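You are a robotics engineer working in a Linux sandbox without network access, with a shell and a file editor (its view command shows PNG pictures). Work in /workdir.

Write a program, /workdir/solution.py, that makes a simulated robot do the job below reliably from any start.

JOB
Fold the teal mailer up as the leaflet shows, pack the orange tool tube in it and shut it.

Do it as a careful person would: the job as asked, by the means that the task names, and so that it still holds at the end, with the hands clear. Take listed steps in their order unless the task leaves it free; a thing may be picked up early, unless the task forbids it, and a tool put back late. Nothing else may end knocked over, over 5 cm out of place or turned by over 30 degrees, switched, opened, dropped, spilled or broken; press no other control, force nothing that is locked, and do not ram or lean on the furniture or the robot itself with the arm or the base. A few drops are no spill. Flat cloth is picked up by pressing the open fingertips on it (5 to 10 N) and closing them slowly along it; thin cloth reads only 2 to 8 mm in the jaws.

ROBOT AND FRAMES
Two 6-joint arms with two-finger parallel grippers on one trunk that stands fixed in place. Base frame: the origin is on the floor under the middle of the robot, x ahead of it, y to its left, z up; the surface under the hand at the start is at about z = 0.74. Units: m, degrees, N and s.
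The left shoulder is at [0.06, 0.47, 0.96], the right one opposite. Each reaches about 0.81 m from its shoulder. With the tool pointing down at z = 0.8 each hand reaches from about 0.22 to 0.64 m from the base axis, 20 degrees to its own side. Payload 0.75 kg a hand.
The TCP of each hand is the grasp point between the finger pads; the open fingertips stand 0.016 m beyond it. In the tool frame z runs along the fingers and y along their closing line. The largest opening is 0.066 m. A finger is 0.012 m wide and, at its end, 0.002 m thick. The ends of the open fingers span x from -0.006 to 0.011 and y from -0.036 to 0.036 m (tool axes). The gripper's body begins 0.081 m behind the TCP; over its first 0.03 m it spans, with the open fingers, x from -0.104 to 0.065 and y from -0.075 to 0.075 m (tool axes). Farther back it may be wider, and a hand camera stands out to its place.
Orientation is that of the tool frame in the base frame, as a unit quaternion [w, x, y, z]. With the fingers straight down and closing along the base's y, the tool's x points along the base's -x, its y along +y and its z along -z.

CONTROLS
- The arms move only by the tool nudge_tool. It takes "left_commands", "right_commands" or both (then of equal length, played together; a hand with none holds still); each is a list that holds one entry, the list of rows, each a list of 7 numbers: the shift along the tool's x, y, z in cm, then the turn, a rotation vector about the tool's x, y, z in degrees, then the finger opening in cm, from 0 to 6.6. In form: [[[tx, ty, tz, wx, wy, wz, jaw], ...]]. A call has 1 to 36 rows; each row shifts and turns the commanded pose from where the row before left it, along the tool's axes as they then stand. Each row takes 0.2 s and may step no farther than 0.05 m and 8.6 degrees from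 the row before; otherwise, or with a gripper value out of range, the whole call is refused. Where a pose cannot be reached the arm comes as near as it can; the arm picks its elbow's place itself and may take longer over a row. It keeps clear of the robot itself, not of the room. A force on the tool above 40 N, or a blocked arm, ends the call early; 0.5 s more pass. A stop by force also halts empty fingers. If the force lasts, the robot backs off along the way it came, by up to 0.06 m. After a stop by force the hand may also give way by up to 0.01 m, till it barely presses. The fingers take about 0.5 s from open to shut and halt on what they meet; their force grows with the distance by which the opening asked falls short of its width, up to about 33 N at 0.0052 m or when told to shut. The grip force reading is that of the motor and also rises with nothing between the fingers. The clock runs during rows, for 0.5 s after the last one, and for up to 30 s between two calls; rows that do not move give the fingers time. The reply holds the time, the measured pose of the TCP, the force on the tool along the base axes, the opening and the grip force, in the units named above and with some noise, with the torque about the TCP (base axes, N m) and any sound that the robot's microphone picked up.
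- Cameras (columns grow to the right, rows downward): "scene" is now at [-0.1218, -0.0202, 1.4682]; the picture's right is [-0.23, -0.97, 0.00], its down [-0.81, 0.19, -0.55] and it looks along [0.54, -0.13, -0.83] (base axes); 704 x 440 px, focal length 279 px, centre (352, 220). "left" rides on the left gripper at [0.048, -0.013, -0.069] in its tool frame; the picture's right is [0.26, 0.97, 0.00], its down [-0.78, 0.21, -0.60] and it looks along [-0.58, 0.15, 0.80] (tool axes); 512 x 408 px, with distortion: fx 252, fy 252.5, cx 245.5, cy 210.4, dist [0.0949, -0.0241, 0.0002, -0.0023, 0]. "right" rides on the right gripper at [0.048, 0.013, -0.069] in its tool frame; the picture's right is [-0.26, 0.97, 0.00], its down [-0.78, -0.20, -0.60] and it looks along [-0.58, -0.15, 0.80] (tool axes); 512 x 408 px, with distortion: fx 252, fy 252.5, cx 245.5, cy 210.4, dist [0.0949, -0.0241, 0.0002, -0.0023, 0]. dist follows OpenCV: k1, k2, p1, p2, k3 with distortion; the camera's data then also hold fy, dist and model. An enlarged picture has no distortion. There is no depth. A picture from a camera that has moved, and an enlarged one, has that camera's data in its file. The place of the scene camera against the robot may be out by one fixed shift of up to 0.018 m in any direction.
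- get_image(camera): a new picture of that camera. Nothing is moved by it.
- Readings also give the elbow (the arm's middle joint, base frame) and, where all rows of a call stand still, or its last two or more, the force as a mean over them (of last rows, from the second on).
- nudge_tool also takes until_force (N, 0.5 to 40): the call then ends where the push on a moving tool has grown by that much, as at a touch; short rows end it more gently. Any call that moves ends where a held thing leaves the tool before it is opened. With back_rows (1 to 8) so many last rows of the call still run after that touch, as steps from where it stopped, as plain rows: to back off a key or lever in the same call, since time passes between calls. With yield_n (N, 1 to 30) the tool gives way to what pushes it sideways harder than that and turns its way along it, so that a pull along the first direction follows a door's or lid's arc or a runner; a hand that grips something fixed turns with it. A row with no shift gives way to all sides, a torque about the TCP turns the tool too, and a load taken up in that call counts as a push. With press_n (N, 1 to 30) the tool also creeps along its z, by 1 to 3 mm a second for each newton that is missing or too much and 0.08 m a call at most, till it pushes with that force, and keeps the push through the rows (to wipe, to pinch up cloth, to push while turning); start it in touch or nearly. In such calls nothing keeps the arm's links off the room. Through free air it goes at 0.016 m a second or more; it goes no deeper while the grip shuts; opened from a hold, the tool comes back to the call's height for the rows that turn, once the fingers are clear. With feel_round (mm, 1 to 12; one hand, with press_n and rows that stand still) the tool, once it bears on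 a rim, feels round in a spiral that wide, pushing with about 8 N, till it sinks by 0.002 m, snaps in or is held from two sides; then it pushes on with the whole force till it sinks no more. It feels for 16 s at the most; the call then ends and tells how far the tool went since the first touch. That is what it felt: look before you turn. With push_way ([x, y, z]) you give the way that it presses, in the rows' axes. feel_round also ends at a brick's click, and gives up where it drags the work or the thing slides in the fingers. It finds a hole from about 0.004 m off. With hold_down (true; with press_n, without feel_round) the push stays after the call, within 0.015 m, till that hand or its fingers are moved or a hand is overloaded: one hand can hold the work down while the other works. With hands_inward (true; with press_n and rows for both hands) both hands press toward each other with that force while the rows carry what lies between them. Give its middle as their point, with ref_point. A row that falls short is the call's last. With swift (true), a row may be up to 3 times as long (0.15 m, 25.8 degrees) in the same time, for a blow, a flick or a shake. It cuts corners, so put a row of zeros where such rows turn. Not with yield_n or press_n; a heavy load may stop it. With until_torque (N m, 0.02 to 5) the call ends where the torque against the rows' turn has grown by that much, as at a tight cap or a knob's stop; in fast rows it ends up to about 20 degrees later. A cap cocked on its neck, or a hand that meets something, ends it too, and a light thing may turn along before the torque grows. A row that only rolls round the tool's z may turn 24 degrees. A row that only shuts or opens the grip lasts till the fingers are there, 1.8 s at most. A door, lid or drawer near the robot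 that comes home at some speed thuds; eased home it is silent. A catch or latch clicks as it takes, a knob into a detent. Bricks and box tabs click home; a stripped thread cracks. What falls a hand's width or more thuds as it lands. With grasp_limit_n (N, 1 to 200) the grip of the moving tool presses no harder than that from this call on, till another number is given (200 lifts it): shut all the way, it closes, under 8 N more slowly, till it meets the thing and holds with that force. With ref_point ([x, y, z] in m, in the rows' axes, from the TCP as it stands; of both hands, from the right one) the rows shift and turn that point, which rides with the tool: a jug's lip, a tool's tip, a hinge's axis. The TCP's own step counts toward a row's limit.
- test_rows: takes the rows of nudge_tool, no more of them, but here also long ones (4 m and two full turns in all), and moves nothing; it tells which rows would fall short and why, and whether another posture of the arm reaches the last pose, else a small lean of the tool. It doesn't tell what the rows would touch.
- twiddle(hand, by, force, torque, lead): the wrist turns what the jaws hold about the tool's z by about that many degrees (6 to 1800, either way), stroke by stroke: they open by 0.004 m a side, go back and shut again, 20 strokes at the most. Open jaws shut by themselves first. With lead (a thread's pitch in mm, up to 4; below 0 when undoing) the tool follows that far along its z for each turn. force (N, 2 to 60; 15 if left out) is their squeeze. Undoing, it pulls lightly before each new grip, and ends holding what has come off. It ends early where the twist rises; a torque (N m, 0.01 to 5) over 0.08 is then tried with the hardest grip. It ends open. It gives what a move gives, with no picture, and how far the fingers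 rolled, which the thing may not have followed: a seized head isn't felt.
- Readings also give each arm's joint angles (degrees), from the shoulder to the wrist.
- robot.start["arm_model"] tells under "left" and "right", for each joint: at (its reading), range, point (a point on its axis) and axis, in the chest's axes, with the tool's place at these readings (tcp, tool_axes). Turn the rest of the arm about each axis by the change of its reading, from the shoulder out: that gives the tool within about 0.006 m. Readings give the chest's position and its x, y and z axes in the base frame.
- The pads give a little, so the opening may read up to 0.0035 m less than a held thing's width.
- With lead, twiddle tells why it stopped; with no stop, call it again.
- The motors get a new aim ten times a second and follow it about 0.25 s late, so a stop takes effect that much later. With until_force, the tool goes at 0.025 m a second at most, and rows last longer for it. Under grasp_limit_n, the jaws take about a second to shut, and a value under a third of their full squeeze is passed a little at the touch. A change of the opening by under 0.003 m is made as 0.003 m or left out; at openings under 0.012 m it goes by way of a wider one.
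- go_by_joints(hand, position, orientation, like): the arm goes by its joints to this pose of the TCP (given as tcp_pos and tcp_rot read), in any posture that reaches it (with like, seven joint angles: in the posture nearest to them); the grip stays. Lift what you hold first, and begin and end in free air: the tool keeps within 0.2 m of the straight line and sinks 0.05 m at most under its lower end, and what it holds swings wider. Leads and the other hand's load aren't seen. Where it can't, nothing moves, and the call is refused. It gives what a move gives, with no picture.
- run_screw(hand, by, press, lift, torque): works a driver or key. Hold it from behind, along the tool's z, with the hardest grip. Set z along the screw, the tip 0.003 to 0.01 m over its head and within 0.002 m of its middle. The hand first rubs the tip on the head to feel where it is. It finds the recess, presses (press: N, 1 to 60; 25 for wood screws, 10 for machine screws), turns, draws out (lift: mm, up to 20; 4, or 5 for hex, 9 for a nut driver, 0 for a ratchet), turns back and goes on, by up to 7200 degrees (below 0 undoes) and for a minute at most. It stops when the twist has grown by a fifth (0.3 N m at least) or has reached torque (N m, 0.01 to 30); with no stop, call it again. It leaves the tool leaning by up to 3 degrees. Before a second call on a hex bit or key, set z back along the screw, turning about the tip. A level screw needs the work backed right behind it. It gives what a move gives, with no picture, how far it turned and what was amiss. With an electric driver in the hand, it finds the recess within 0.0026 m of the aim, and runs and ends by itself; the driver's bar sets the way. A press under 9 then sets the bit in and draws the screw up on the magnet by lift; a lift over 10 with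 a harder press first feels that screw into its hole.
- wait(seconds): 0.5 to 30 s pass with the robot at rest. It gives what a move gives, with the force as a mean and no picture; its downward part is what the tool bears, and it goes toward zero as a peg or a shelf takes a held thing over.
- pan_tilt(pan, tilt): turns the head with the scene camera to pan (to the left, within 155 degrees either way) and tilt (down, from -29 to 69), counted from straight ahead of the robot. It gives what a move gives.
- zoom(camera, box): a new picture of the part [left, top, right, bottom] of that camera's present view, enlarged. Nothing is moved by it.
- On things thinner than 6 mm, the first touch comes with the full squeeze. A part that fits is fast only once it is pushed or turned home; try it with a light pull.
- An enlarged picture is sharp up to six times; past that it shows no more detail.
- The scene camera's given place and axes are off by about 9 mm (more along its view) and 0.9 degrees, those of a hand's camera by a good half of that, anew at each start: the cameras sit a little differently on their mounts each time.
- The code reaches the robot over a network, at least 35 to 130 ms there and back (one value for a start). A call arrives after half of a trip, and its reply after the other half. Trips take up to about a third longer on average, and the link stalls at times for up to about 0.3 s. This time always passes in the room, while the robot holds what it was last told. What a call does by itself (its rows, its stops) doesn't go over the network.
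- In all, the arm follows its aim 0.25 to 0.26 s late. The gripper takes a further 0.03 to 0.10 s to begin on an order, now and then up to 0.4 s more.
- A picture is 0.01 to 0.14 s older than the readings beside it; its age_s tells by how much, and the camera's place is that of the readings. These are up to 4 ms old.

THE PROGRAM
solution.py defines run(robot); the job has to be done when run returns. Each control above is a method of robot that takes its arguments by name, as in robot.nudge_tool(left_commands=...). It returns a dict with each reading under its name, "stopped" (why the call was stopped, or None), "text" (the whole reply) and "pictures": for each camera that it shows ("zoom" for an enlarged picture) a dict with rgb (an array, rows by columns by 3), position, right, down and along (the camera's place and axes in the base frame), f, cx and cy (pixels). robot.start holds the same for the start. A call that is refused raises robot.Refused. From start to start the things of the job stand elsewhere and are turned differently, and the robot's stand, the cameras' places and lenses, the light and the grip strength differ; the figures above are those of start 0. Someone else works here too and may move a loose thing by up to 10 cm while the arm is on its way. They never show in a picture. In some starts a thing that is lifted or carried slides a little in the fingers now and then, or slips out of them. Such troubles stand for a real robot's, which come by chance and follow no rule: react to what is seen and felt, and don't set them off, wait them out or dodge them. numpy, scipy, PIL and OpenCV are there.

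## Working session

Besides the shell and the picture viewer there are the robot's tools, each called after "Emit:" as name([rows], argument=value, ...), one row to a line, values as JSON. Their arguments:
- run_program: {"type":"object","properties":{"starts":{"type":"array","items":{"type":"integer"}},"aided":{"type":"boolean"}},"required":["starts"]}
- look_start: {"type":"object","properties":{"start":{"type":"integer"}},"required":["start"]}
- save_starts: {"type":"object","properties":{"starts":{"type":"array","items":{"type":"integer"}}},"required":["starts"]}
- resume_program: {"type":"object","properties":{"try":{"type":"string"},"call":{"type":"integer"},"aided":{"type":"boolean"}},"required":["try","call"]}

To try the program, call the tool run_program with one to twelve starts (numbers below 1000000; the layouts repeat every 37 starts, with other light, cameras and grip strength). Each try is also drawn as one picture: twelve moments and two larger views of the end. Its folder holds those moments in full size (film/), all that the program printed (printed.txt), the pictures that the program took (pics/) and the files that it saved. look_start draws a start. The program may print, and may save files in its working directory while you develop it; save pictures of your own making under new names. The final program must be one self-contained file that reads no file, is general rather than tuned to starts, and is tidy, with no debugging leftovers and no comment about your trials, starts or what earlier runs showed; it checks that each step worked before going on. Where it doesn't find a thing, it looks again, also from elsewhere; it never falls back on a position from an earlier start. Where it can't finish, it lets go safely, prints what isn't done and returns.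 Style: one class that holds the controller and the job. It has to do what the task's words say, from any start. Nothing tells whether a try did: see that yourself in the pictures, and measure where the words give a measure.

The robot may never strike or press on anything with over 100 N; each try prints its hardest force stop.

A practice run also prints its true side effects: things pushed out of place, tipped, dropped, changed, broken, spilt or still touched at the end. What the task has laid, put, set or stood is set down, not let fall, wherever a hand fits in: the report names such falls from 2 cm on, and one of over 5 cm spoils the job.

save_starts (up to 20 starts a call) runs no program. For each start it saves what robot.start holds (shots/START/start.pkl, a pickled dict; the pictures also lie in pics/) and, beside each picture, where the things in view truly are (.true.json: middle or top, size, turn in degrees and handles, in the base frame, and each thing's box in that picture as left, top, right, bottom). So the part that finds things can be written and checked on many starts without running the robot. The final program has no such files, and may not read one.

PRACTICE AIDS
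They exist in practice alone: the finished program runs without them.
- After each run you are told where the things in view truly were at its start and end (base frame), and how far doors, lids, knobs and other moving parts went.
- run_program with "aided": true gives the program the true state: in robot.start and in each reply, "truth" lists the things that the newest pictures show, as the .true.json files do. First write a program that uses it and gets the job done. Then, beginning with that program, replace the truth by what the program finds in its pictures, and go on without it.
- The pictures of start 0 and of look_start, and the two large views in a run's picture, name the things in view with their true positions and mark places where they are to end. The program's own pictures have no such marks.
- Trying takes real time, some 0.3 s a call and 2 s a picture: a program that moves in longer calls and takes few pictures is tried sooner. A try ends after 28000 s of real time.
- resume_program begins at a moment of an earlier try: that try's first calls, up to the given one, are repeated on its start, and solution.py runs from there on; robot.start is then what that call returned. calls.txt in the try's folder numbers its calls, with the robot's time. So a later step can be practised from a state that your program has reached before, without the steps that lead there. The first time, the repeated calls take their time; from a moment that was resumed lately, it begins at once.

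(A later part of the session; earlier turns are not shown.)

View /workdir/m.png

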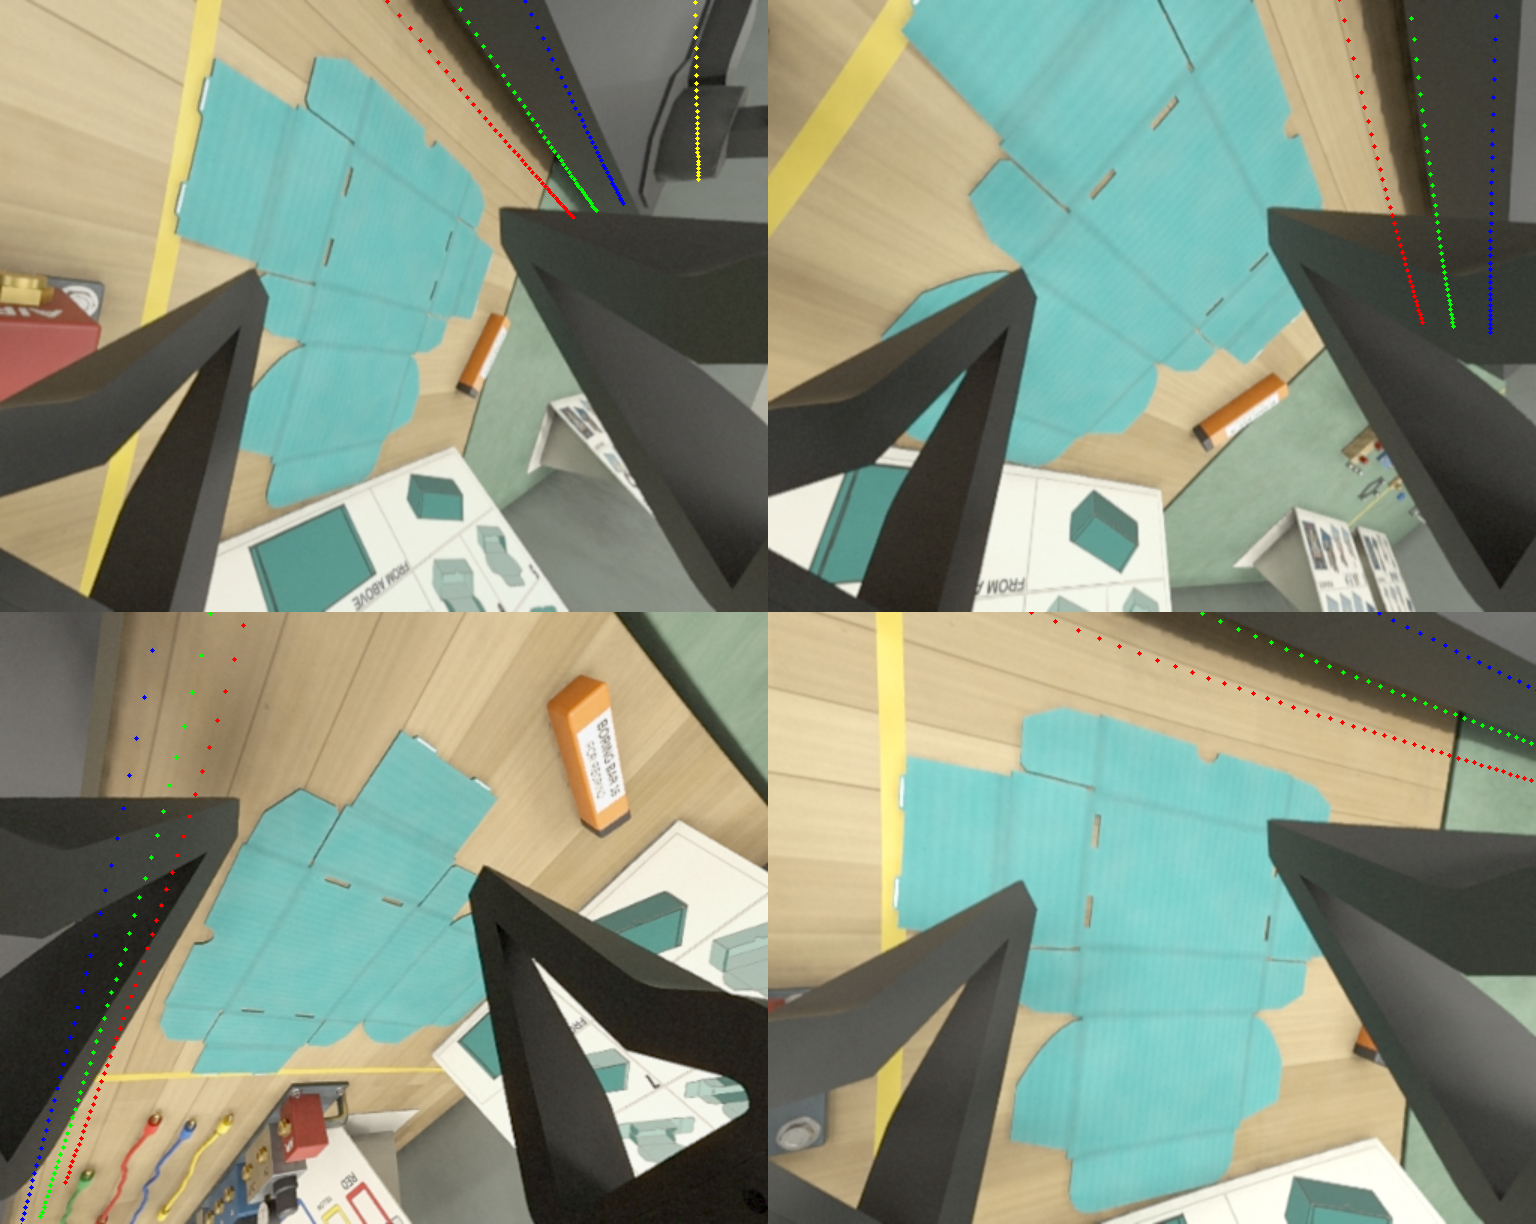

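```bash
cd /workdir && ls && cat core.py && cat kin.py && cat dev.py && cat vis.py
```

```text
__pycache__
cal.pkl
core.py
dev.py
flat.png
kin.py
last.sh
m.png
mont.py
o.txt
pics
runs
shots
solution.py
start0
t1.py
t2.py
t3.py
t4.py
t5.py
t6.py
t7.py
vis.py
from dev import *
from kin import *
import glob
TIPX=0.0047; TIP=np.array([TIPX,0,0.016])
FRIC=np.radians([0.18,0.85,0.38,0.1,0.12,0.15]); BIAS=np.radians([0,-0.3,0.12,0,0,0])
SIDE={'left':1,'right':-1}
def sag(h,q):
    p,R,ax,pt=fk(h,q,True); return np.radians([0,0,0,0,0,-5.5*ax[5]@np.cross(-0.034*R[:,0],[0,0,-4.12])])
class C:
    def __init__(s,robot):
        s.robot=robot; s.r=robot.start; s.off={h:np.zeros(6) for h in SIDE}; s.shift={h:np.zeros(3) for h in SIDE}
        s.cmd={}; s.goal={}; s.dirn={}; s.bias={}; s.jaw={h:6.6 for h in SIDE}
        s.cam=robot.start['pictures']['scene']
        s.sync()
    def save(s,name):
        d=dict(s.__dict__); d.pop('robot'); pickle.dump(d,open(name+'.pkl','wb')); print('SAVE',name,s.r['t'])
    @classmethod
    def load(k,robot,path):
        s=k.__new__(k); s.__dict__.update(pickle.load(open(path,'rb'))); s.robot=robot; return s
    def read(s,h): return np.array(s.r[h+'_tcp_pos']),Rq(s.r[h+'_tcp_rot'])
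    def q(s,h):
        q=qread(s.r,h); k=ik(h,*s.read(h),q)
        return q if k is None or abs(k-q).max()>0.02 else k
    def true(s,h,q=None):
        q=s.q(h) if q is None else q; p,R=fk(h,q+s.off[h]+sag(h,q)); return p+s.shift[h]+R@TIP,R
    def solve(s,h,tip,R,near):
        q=ik(h,tip-R@TIP-s.shift[h],R,near)
        if not ok(q): raise RuntimeError(f'{h} out of reach {tip} {q}')
        return q-s.off[h]-sag(h,q)
    def sync(s):
        for h in SIDE:
            s.cmd[h]=s.read(h); s.goal[h]=(*s.true(h),s.q(h)); s.dirn[h]=np.zeros(6); s.bias[h]=BIAS.copy()
    def plan(s,h,way,v,w):
        t,R,q=s.goal[h]; j=s.jaw[h]; out=[]; segs=[]
        for e in way:
            t2,R2,j2=(*e,None,None)[:3]
            t2=t if t2 is None else np.array(t2,float); R2=R if R2 is None else R2; j2=j if j2 is None else j2
            d=Ro.from_matrix(R.T@R2).as_rotvec()
            n=max(1,int(np.ceil(max(np.linalg.norm(t2-t)/(v*0.2),np.degrees(np.linalg.norm(d))/(w*0.2))-1e-6)))
            segs.append((t,R,t2,d,j2,n)); t,R,j=t2,R2,j2
        return segs
    def go(s,v=0.1,w=25,hold=0,kw={},**ways):
        S={h:s.plan(h,way,v,w) for h,way in ways.items()}
        if len({len(a) for a in S.values()})==1:
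            ns=[max(a[i][5] for a in S.values()) for i in range(len(next(iter(S.values()))))]
            S={h:[(*g[:5],n) for g,n in zip(a,ns)] for h,a in S.items()}
        P={h:[(t+(t2-t)*k/n,R@Ro.from_rotvec(d*k/n).as_matrix(),j) for t,R,t2,d,j,n in a for k in range(1,n+1)] for h,a in S.items()}
        n=max(len(a) for a in P.values())+hold
        for h in P: P[h]+=[P[h][-1]]*(n-len(P[h]))
        for i in range(0,n,36):
            args={}
            for h in P:
                rows=[]
                for t,R,j in P[h][i:i+36]:
                    q=s.solve(h,t,R,s.goal[h][2]); s.dirn[h]=np.clip(s.dirn[h]+(q-s.goal[h][2])/0.002,-1,1); s.goal[h]=(t,R,q); s.jaw[h]=j
                    rows.append(s.row(h))
                args[h+'_commands']=[rows]
            s.r=s.robot.nudge_tool(**args,**kw)
            if s.r['stopped']:
                print('STOP',s.r['stopped'])
                if 'measured' in s.r['stopped']: s.sync()
                break
        return s.r
    def row(s,h):
        p,R=fk(h,s.goal[h][2]+s.bias[h]+FRIC*s.dirn[h]); p0,R1=s.cmd[h]; s.cmd[h]=(p,R)
        return [float(a) for a in (*(100*R1.T@(p-p0)),*rv(R1.T@R),s.jaw[h])]
    def err(s,h): return s.goal[h][0]-s.true(h)[0]
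    def settle(s,*hs,tol=0.001,n=5):
        for k in range(n):
            bad=[h for h in hs if np.linalg.norm(s.err(h))>tol]
            if not bad: break
            args={}
            for h in bad:
                e=s.goal[h][2]-s.q(h); e=np.clip(e,-0.03,0.03)
                d0=s.dirn[h].copy(); s.dirn[h]=np.clip(d0+e/0.003,-1,1); s.bias[h]+=0.7*e
                args[h+'_commands']=[[s.row(h),s.row(h)]]
            s.r=s.robot.nudge_tool(**args)
        return k
    # ---- dev helpers
    def truth(s,r): return {t['name'].replace('teal mailer ',''):t for t in r.get('truth',[])}
    def W(s,u,v,z): return s.c+s.M@np.array([u,v,z])/1000
    def L(s,p): return 1000*s.M.T@(p-s.c)
    def setM(s,T):
        t=T['teal mailer']; s.c=np.array([*t['centre'][:2],0.74]); s.M=rot('z',t['yaw']+90)
    def st(s,h): return f"{h[0]}:{s.L(s.true(h)[0]).round(1)} F{(s.M.T@s.r.get(h+'_mean force',s.r[h+'_contact_force'])).round(1)}"
    def look(s,tag='',at=(30,0,30),half=60,hs=('left','right')):
        r=zoomat(s.robot,s.W(*at),half,s.cam); T=s.truth(r)
        ab=lambda k:''.join(w[0] for w in k.split())
        m=T.get('teal mailer')
        print(tag,'|',' '.join(f"{ab(k)}={t['now']:.0f}" for k,t in sorted(T.items()) if abs(t.get('now',0))>0.5), '| M',*(() if not m else (s.L(np.array(m['centre'])).round(0),m['yaw'],m['tilt'])),'|',*[s.st(h) for h in hs])
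        return T
import numpy as np
from scipy.spatial.transform import Rotation as Ro
def Rx(a): c,s=np.cos(a),np.sin(a); return np.array([[1,0,0],[0,c,-s],[0,s,c]])
def Ry(a): c,s=np.cos(a),np.sin(a); return np.array([[c,0,s],[0,1,0],[-s,0,c]])
def Rz(a): c,s=np.cos(a),np.sin(a); return np.array([[c,-s,0],[s,c,0],[0,0,1]])
SH={'left':np.array([0.06,0.47,0.96]),'right':np.array([0.06,-0.47,0.96])}
SG={'left':np.array([-1,1,1,-1,1,-1.]),'right':np.ones(6)}
F=np.array([[0,0,1],[0,1,0],[-1,0,0.]])
LO=np.radians([-175,-104,2,-175,-105,-175]); HI=np.radians([175,70,178,175,126,175])
LT=0.2
def qread(r,h):
    a=r[h+'_joint angles']; return np.radians([a[0],a[1],a[3],a[4],a[5],a[6]])*SG[h]
def fk(h,q,full=False):
    p0=SH[h]; A=Rz(q[0]); B=A@Ry(q[1]); e=p0+B@[0.06,0,0.3]
    C=B@Ry(q[2]-np.pi/2); w=e+C[:,0]*0.3; D=C@Rx(q[3]); E=D@Ry(q[4]); G=E@Rx(q[5]); p=w+LT*G[:,0]; R=G@F
    if not full: return p,R
    ax=np.array([A[:,2],B[:,1],C[:,1],C[:,0],D[:,1],E[:,0]]); pt=np.array([p0,p0,e,w,w,w])
    return p,R,ax,pt
def jac(h,q,P=None):
    p,R,ax,pt=fk(h,q,True); P=p if P is None else P
    return np.vstack([np.cross(ax,P-pt).T,ax.T])
def ik(h,p,R,near=None):
    w=p-LT*R[:,2]-SH[h]; q1=np.arctan2(w[1],w[0]); r=np.hypot(w[0],w[1]); d=np.linalg.norm(w); a=np.hypot(.06,.3); b=.3
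    if d>a+b: return None
    g=np.arccos((a*a+d*d-b*b)/(2*a*d)); el=np.pi-np.arccos((a*a+b*b-d*d)/(2*a*b)); o=np.arctan2(.06,.3)
    q2=np.arctan2(r,w[2])-g-o; q3=el+o
    C=Rz(q1)@Ry(q2+q3-np.pi/2); N=C.T@R@F.T
    q5=np.arccos(np.clip(N[0,0],-1,1)); q4=np.arctan2(N[1,0],-N[2,0]); q6=np.arctan2(N[0,1],N[0,2])
    S=[np.array([q1,q2,q3,q4,q5,q6]),np.array([q1,q2,q3,q4-np.pi*np.sign(q4),-q5,q6-np.pi*np.sign(q6)])]
    return S[0] if near is None else min(S,key=lambda s:np.abs(s-near).sum())
def ok(q): return q is not None and (q>LO).all() and (q<HI).all()
import numpy as np, time, os, sys, pickle, cv2
from scipy.spatial.transform import Rotation as Ro, Slerp
def Rq(q): return Ro.from_quat([q[1],q[2],q[3],q[0]]).as_matrix()
def qR(R):
    q=Ro.from_matrix(R).as_quat(); return [float(q[3]),float(q[0]),float(q[1]),float(q[2])]
def rot(ax,deg): return Ro.from_euler(ax,deg,degrees=True).as_matrix()
def rv(R): return np.degrees(Ro.from_matrix(R).as_rotvec())
R0=np.diag([-1.,1,-1])
np.set_printoptions(precision=4,suppress=True,linewidth=200)
def zoomat(robot,P,half=40,c=None):
    c=c or robot.start['pictures']['scene']
    d=np.array(P)-c['position']; z=d@c['along']
    u=c['cx']+c['f']*(d@c['right'])/z; v=c['cy']+c['f']*(d@c['down'])/z
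    return robot.zoom(camera='scene',box=[u-half*1.6,v-half,u+half*1.6,v+half])
def load(png):
    import json
    d=json.load(open(png[:-4]+'.json')); d={k:(np.array(v) if isinstance(v,list) else v) for k,v in d.items()}
    d['rgb']=cv2.imread(png)[:,:,::-1].copy(); return d

TIP=np.array([0.0025,0,0.016])
def frame(z,x):
    z=np.array(z,float); z/=np.linalg.norm(z); x=np.array(x,float); x-=z*(x@z); x/=np.linalg.norm(x)
    return np.c_[x,np.cross(z,x),z]
class Ctl:
    def __init__(s,robot):
        s.robot=robot; s.r=robot.start; s.cmd={}
        for h in('left','right'):
            s.cmd[h]=[np.array(s.r[h+'_tcp_pos']),Rq(s.r[h+'_tcp_rot']),6.6]
        s.cam=robot.start['pictures'].get('scene') if robot.start.get('pictures') else None
    def read(s,h): return np.array(s.r[h+'_tcp_pos']),Rq(s.r[h+'_tcp_rot'])
    def tip(s,h):
        p,R=s.read(h); return p+R@TIP
    def jump(s,h,tip,R):
        p=np.array(tip)-R@TIP
        s.r=s.robot.go_by_joints(hand=h,position=[float(a) for a in p],orientation=qR(R)); s.cmd[h][:2]=p,R
    def rows(s,h,way,v,w):
        p,R,j=s.cmd[h]; t=p+R@TIP; out=[]
        for t2,R2,j2 in way:
            t2=t if t2 is None else np.array(t2,float); R2=R if R2 is None else R2; j2=j if j2 is None else j2
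            d=Ro.from_matrix(R.T@R2).as_rotvec()
            n=max(1,int(np.ceil(max(np.linalg.norm(t2-t)/(v*0.2),np.degrees(np.linalg.norm(d))/(w*0.2))-1e-6)))
            for k in range(1,n+1):
                Rk=R@Ro.from_rotvec(d*k/n).as_matrix(); out.append((t+(t2-t)*k/n-Rk@TIP,Rk,j2))
            t,R,j=t2,R2,j2
        return out
    def go(s,v=0.1,w=35,hold=0,kw={},**ways):
        P={h:s.rows(h,way,v,w) for h,way in ways.items()}
        n=max(len(a) for a in P.values())+hold
        for h in P: P[h]+= [P[h][-1]]*(n-len(P[h]))
        for i in range(0,n,36):
            args={}
            for h in P:
                rows=[]
                for p,R,j in P[h][i:i+36]:
                    p0,R1,_=s.cmd[h]
                    rows.append([float(a) for a in (*(100*R1.T@(p-p0)),*rv(R1.T@R),j)]); s.cmd[h]=[p,R,j]
                args[h+'_commands']=[rows]
            s.r=s.robot.nudge_tool(**args,**kw)
            if s.r['stopped']: print('STOP',s.r['stopped']); break
        return s.r
    def truth(s,r): return {t['name'].replace('teal mailer ',''):t for t in r.get('truth',[])}
    def setM(s,r):
        t=s.truth(r)['teal mailer']; s.c=np.array([*t['centre'][:2],0.74]); s.M=rot('z',t['yaw']+90)
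    def W(s,u,v,z): return s.c+s.M@np.array([u,v,z])/1000
    def L(s,p): return 1000*s.M.T@(p-s.c)
    def look(s,tag='',at=(30,0,30),half=60,hs=('left','right')):
        r=zoomat(s.robot,s.W(*at),half,s.cam); T=s.truth(r)
        ab=lambda k:''.join(w[0] for w in k.split())
        m=T.get('teal mailer')
        print(tag,'|',' '.join(f"{ab(k)}={t['now']:.0f}" for k,t in sorted(T.items()) if 'now' in t), '| M',m and (s.L(np.array(m['centre'])).round(0),m['yaw'],m['tilt']),
          '|',' '.join(f"{h[0]}:{s.L(s.tip(h)).round(1)} F{(s.M.T@s.r[h+'_contact_force']).round(1)}" for h in hs))
        return T
import numpy as np, cv2
from scipy.spatial.transform import Rotation as Ro
from scipy.ndimage import map_coordinates, gaussian_filter
# half outline (u,v) mm, going from the front middle over the left side to the back middle
HALF=[[(-110.5,12),(-110.5,91.5)],[(-108.5,93),(-106.5,119),(-92,144),(-64,144)],
 [(-58.5,146),(-58.5,148.5)],[(-54.5,149),(-51.5,206.5),(-42,206.5)],[(-18,206.5),(18,206.5)],[(42,206.5),(51.5,206.5),(54.5,149)],
 [(64,144),(92,144),(106.5,119),(108.5,97)],[(117,98),(125,105.5),(143,119),(159,127),(198.5,127),(213.5,84.5)],[(222,78),(247,78)],[(267.5,55),(267.5,0)]]
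SLOT=[[(18,85.5),(18,90.3),(42,90.3),(42,85.5),(18,85.5)][::-1],[(-42,85.5),(-42,90.3),(-18,90.3),(-18,85.5),(-42,85.5)][::-1]]
def samples(lines,step=4):
    P=[];N=[];I=[];k=0
    for ln in lines:
        for a,b in zip(ln[:-1],ln[1:]):
            a=np.array(a,float);b=np.array(b,float);L=np.linalg.norm(b-a);t=(b-a)/L;n=np.array([-t[1],t[0]])
            for s in np.arange(2,L-1.9,step):
                for m in(1,-1): P.append([*((a+t*s)*[1,m]),0]);N.append([*(n*[1,m]),0]);I.append(k)
            k+=1
    return np.array(P)/1000,np.array(N),np.array(I)
EP,EN,EI=samples(HALF+SLOT)
def campose(c):
    R=np.c_[c['right'],c['down'],c['along']]; U,_,V=np.linalg.svd(R); return np.array(c['position']),U@V
def proj(c,X):
    x=X[...,0]/X[...,2]; y=X[...,1]/X[...,2]
    if 'dist' in c:
        k1,k2,p1,p2,k3=c['dist']; r=np.minimum(x*x+y*y,2.2); g=1+r*(k1+r*(k2+r*k3))
        x,y=x*g+2*p1*x*y+p2*(r+2*x*x),y*g+p1*(r+2*y*y)+2*p2*x*y
    return np.stack([c['cx']+c['f']*x,c['cy']+c.get('fy',c['f'])*y],-1)
OFF=0.5
def tealness(rgb):
    a=rgb.astype('f4'); return gaussian_filter((a[...,2]+a[...,1])/2-a[...,0],0.6), a.max(2)
def edges(c,T,X,Nn,rng):
    t,br=T; u=proj(c,X); n=proj(c,X+Nn*1e-4)-u
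    e=np.cross(Nn,c['_up']); tt=proj(c,X+e*1e-4)-u; nn=np.stack([-tt[:,1],tt[:,0]],1); nn*=np.sign((nn*n).sum(1))[:,None]/np.linalg.norm(nn,axis=1)[:,None]
    s=np.arange(-rng-4,rng+4.1,0.5); G=u[:,None]+nn[:,None]*s[None,:,None]-OFF
    pr=map_coordinates(t,[G[...,1],G[...,0]],order=1,cval=np.nan); b=map_coordinates(br,[G[...,1],G[...,0]],order=1)
    pr=np.maximum(pr,0)
    g=pr[:,:-4]-pr[:,4:]; g=np.nan_to_num(g); g[:,:6]=0; g[:,-6:]=0
    sc=g*np.exp(-0.5*(s[2:-2]/(rng+1e-9))**2); k=sc.argmax(1)+2; i=np.arange(len(k)); k=np.clip(k,7,len(s)-8)
    lvl=pr[i,k-6]; out=pr[i,k+6]
    w=np.stack([pr[i,k+j] for j in range(-6,7)],1)
    pos=s[k]-3.25+0.5*np.clip((w-out[:,None])/(lvl-out+1e-6)[:,None],0,1.1).sum(1)
    good=(X[:,2]>0.03)&(lvl>35)&(out<0.35*lvl)&np.isfinite(pos)&(b[i,np.minimum(k+14,len(s)-1)]>60)&(np.abs(X[:,:2]/X[:,2:]).max(1)<1.15)
    return u+nn*pos[:,None],nn,good
def fit(c,p,R,rngs=(30,20,12,6,4,3,3),P=EP,N=EN):
    # p,R: camera in blank frame
    T=tealness(c['rgb'])
    for rng in rngs:
        c['_up']=R[2]
        U,nn,good=edges(c,T,(P-p)@R,N@R,rng); U=U[good];nn=nn[good];Q=P[good]
        for it in range(6):
            f=lambda d:((proj(c,(Q-p-d[:3])@(Ro.from_rotvec(d[3:]).as_matrix()@R))-U)*nn).sum(1)
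            r=f(np.zeros(6)); J=np.stack([(f(e*1e-5)-r)/1e-5 for e in np.eye(6)],1)
            w=1/(1+(r/max(0.4,rng/6))**2); H=J.T@(J*w[:,None])+np.diag([1e3]*3+[1e2]*3)*rng**2/9
            d=-np.linalg.solve(H,J.T@(w*r)); p=p+d[:3]; R=Ro.from_rotvec(d[3:]).as_matrix()@R
    return p,R,dict(r=r,good=good,H=H,U=U,w=w)
def draw(c,p,R,info=None,P=EP):
    im=c['rgb'].copy(); X=(P-p)@R
    for u in proj(c,X[X[:,2]>0.03]):
        if abs(u).max()<2000: cv2.circle(im,(int(u[0]),int(u[1])),1,(255,0,0),-1)
    return im
```

```bash
cd /workdir && cat solution.py && cat t5.py && cat t3.py && ls runs && ls shots/18 shots/18/pics && nproc && free -g
```

```text
import sys; sys.path.insert(0,'/workdir')
from core import *
def run(robot):
    c=C(robot); c.setM(c.truth(robot.start)); W=c.W; M=c.M
    c.off['left']=np.radians([-0.1,0,-0.1,1.1,0,0.77]); c.off['right']=np.radians([0,-0.8,1.7,1.5,-3,5.67]); c.sync()
    RL=M@rot('x',-20)@R0
    th=45; RR=M@rot('x',th)@R0
    o=M.T@RR@[0,-0.0345,0]*1000
    F=lambda v,z: W(*(np.array([0,v,z])-o))
    c.go(left=[(W(0,60,150),RL,0)],right=[(F(-230,100),RR,6.6)])
    c.go(left=[(W(0,60,12),RL,0)],right=[(F(-214,12),RR,6.6)],hold=1)
    c.go(v=0.03,hold=2,left=[(W(0,60,3),),(W(-4,66,-9),)])
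    c.setM(c.look('down',at=(0,-100,10)))
    c.go(v=0.02,hold=1,right=[(F(-212,0),),(F(-208,-0.5),),(F(-203,-1),),(F(-202,6),),(F(-199,18),)]); c.look('lift',at=(0,-170,30),half=35)
    c.go(v=0.03,hold=1,right=[(F(-215,18),)]); c.look('rel',at=(0,-170,30),half=35)
    c.go(v=0.02,hold=1,right=[(F(-212,0),),(F(-208,-0.5),),(F(-203,-1),),(F(-202,6),),(F(-199,18),),(F(-193,30),)]); c.look('lift',at=(0,-170,30),half=35)
    c.go(v=0.03,hold=1,right=[(F(-215,30),)]); c.look('rel',at=(0,-170,30),half=35)
    A=lambda a,r: F(-93.5-r*np.cos(np.radians(a))-2*np.sin(np.radians(a)),1+r*np.sin(np.radians(a))-2*np.cos(np.radians(a)))
    c.go(v=0.04,hold=1,right=[(F(-215,3),),(F(-190,3),),(A(15,95),),(A(30,90),)]); c.look('30',at=(0,-130,30),half=45)
    c.go(v=0.04,hold=1,right=[(A(15,90),),(A(3,90),)]); c.look('rel',at=(0,-130,30),half=45)
    c.go(v=0.04,hold=1,right=[(A(15,90),),(A(30,85),),(A(45,80),)]); c.look('45',at=(0,-130,30),half=45)
    c.save('a')
from t3 import *; from vis import *
ims=[]; obs=[]
for s in out:
    log,st=pickle.load(open(f'runs/006_start{s}/log.pkl','rb'))
    for h in('left','right'):
        D=prep(out[s],h); x=least_squares(res,np.zeros(42),args=(D,h,'g'),loss='soft_l1').x
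        cs=[e[1]['pictures'][h] for e in log if e[0]==h]
        g=np.percentile([c['rgb'].max(2) for c in cs],70,axis=0)
        mp=D[0]['mp']+x[6:9]; mR=Ro.from_rotvec(x[9:12]).as_matrix()@D[0]['mR']
        obs.append((cs[0],g,mp,mR,D[0]['r'][h+'_grip_width']))
# silhouette lines of a finger: A(+x outer edge), chisel edge, B(-x inner edge)
def lines(m,w,sg):
    xa,xb,z,ya,yb,ax,ay,bx,by=m; d=np.linspace(0.002,0.022,10)[:,None]; t=np.linspace(0.15,0.85,6)[:,None]
    A=np.array([xa,w/2+ya,z])+d*[ax,ay,-1]; B=np.array([xb,w/2+yb,z])+d*[bx,by,-1]
    C=np.array([xa,w/2+yb,z])*t+(1-t)*np.array([xb,w/2+yb,z])
    return np.vstack([A,C,B])*[1,sg,1]
from scipy.ndimage import distance_transform_edt as edt
SD=[]
for c,g,mp,mR,w in obs:
    G=cv2.resize(g.astype('f4'),None,fx=4,fy=4,interpolation=cv2.INTER_CUBIC); k=G<105
    SD.append(gaussian_filter(edt(~k)-edt(k),1.5)/4)
def pix(x,i):
    c,g,mp,mR,w=obs[i]; Z=Rz(x[9+i]); dp=x[13+3*i:16+3*i]
    P=np.vstack([lines(x[:9],w,s) for s in(1,-1)])
    return proj(c,(P-Z@mp-dp)@(Z@mR))
def r2(x):
    r=[]
    for i in range(4):
        u=pix(x,i)*4-0.5; r.append(map_coordinates(SD[i],[u[:,1],u[:,0]],order=1))
    return np.r_[np.concatenate(r),x[13:]*1500,(x[:9]-m0)*[100,100,1500,300,300,2,2,2,2]]
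m0=np.array([0.0085,-0.0015,0.016,0.0015,0,0.23,0.43,-0.38,0.08])
f=least_squares(r2,np.r_[m0,0,-0.05,0,0,np.zeros(12)],loss='soft_l1',x_scale=np.r_[[1e-3]*5,[0.05]*4,[0.02]*4,[1e-3]*12],diff_step=None)
print(f.x[:5]*1000,f.x[5:9],np.degrees(f.x[9:13]),f.x[13:]*1000,f.fun[:208].std(),[o[4] for o in obs])
for i in range(4):
    im=cv2.cvtColor(cv2.resize(obs[i][1].astype('u1'),None,fx=3,fy=3),cv2.COLOR_GRAY2BGR)
    for u in pix(f.x,i)*3: cv2.circle(im,(int(u[0]),int(u[1])),2,(0,0,255),-1)
    ims.append(im[300:800,250:1250])
cv2.imwrite('m.png',np.vstack([np.hstack(ims[:2]),np.hstack(ims[2:])]))
from dev import *; from kin import *
from scipy.optimize import least_squares
out=pickle.load(open('cal.pkl','rb'))
def grav(h,q):
    p,R,ax,pt=fk(h,q,True); e=pt[2]; w=pt[3]
    ms=[(0.8,SH[h]+0.7*(e-SH[h]),1),(0.4,e+0.35*(w-e),2),(0.41,e+0.85*(w-e),3),(0.115,w+0.045*R[:,2],4),(0.25,w+0.09*R[:,2],5),(0.42,w+R[:,2]*0.1-0.034*R[:,0],5),(0.17,w+R[:,2]*0.155,5)]
    t=np.zeros(6)
    for m,c,k in ms:
        for j in range(k+1): t[j]+=ax[j]@np.cross(c-pt[j],[0,0,-9.81*m])
    return t
def prep(D,h):
    D=[d for d in D if d['h']==h]; prev=None
    for d in D:
        pr,Rr=np.array(d['r'][h+'_tcp_pos']),Rq(d['r'][h+'_tcp_rot']); d['q']=qread(d['r'],h)
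        d['qc']=ik(h,*d['cmd'][:2],d['q']); d['g']=grav(h,d['q']); d['dq']=np.sign(d['q']-prev) if prev is not None else np.zeros(6); prev=d['q']
        d['mp']=Rr.T@(d['p0']-pr); d['mR']=Rr.T@d['R0']; d['pr']=pr; d['Rr']=Rr
    return [d for d in D if d['n']>100 and d['res']<0.5]
def res(x,D,h,mode):
    r=[]
    for d in D:
        dq=x[:6].copy()
        if 'g' in mode: dq+=x[12:18]*d['g']
        if 's' in mode: dq+=x[18:24]*np.tanh(d['g']/0.02)
        if 'd' in mode: dq+=x[24:30]*d['dq']
        if 'k' in mode: dq+=x[36:42]*(d['q']-[0,0.5,1.3,0,1,0])
        p0,Ra=fk(h,d['q']); p,R=fk(h,d['q']+dq); p=p+d['pr']-p0; R=R@Ra.T@d['Rr']
        if 'b' in mode: B=Ro.from_rotvec(x[33:36]).as_matrix(); p=B@(p-SH[h])+SH[h]+x[30:33]; R=B@R
        pc=p+R@(d['mp']+x[6:9]); Rc=R@Ro.from_rotvec(x[9:12]).as_matrix()@d['mR']
        r.append(np.r_[(pc-d['pw'])*1000,rv(Rc@d['Rw'].T)*3])
    return np.r_[np.array(r).ravel(),x*10]
if __name__=='__main__':
  for s in out:
    for h in('left','right'):
        D=prep(out[s],h)
        e=np.degrees([d['qc']-d['q'] for d in D]); dq=np.array([d['dq'] for d in D])
        print(s,h,len(D),'cmd-read mean',e.mean(0).round(2),'dir',(e*dq).mean(0).round(2),'rest',(e-e.mean(0)-dq*(e*dq).mean(0)).std(0).round(2))
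        for mode in('','g','gs','gsd','gsb','gsk'):
            f=least_squares(res,np.zeros(42),args=(D,h,mode),loss='soft_l1'); r=f.fun[:-42].reshape(-1,6); x=f.x
            print('  ',mode,r.std(0).round(2),'off',np.degrees(x[:6]).round(1),'cam',(x[6:9]*1000).round(1),np.degrees(x[9:12]).round(1),*[(k,np.degrees(x[a:a+6]).round(2)) for k,a in (('g',12),('s',18),('d',24),('b',30),('k',36)) if k in mode[-1:] or mode=='gs' and k=='g'])
002_start4
003_start4
004_start4
005_start18
006_start1
006_start18
007_start18
008_start18
009_start18
shots/18:
pics
start.pkl

shots/18/pics:
000_left.json
000_left.png
000_left.true.json
000_right.json
000_right.png
000_right.true.json
000_scene.json
000_scene.png
000_scene.true.json
2
               total        used        free      shared  buff/cache   available
Mem:               3           0           3           0           0           3
Swap:              0           0           0
```

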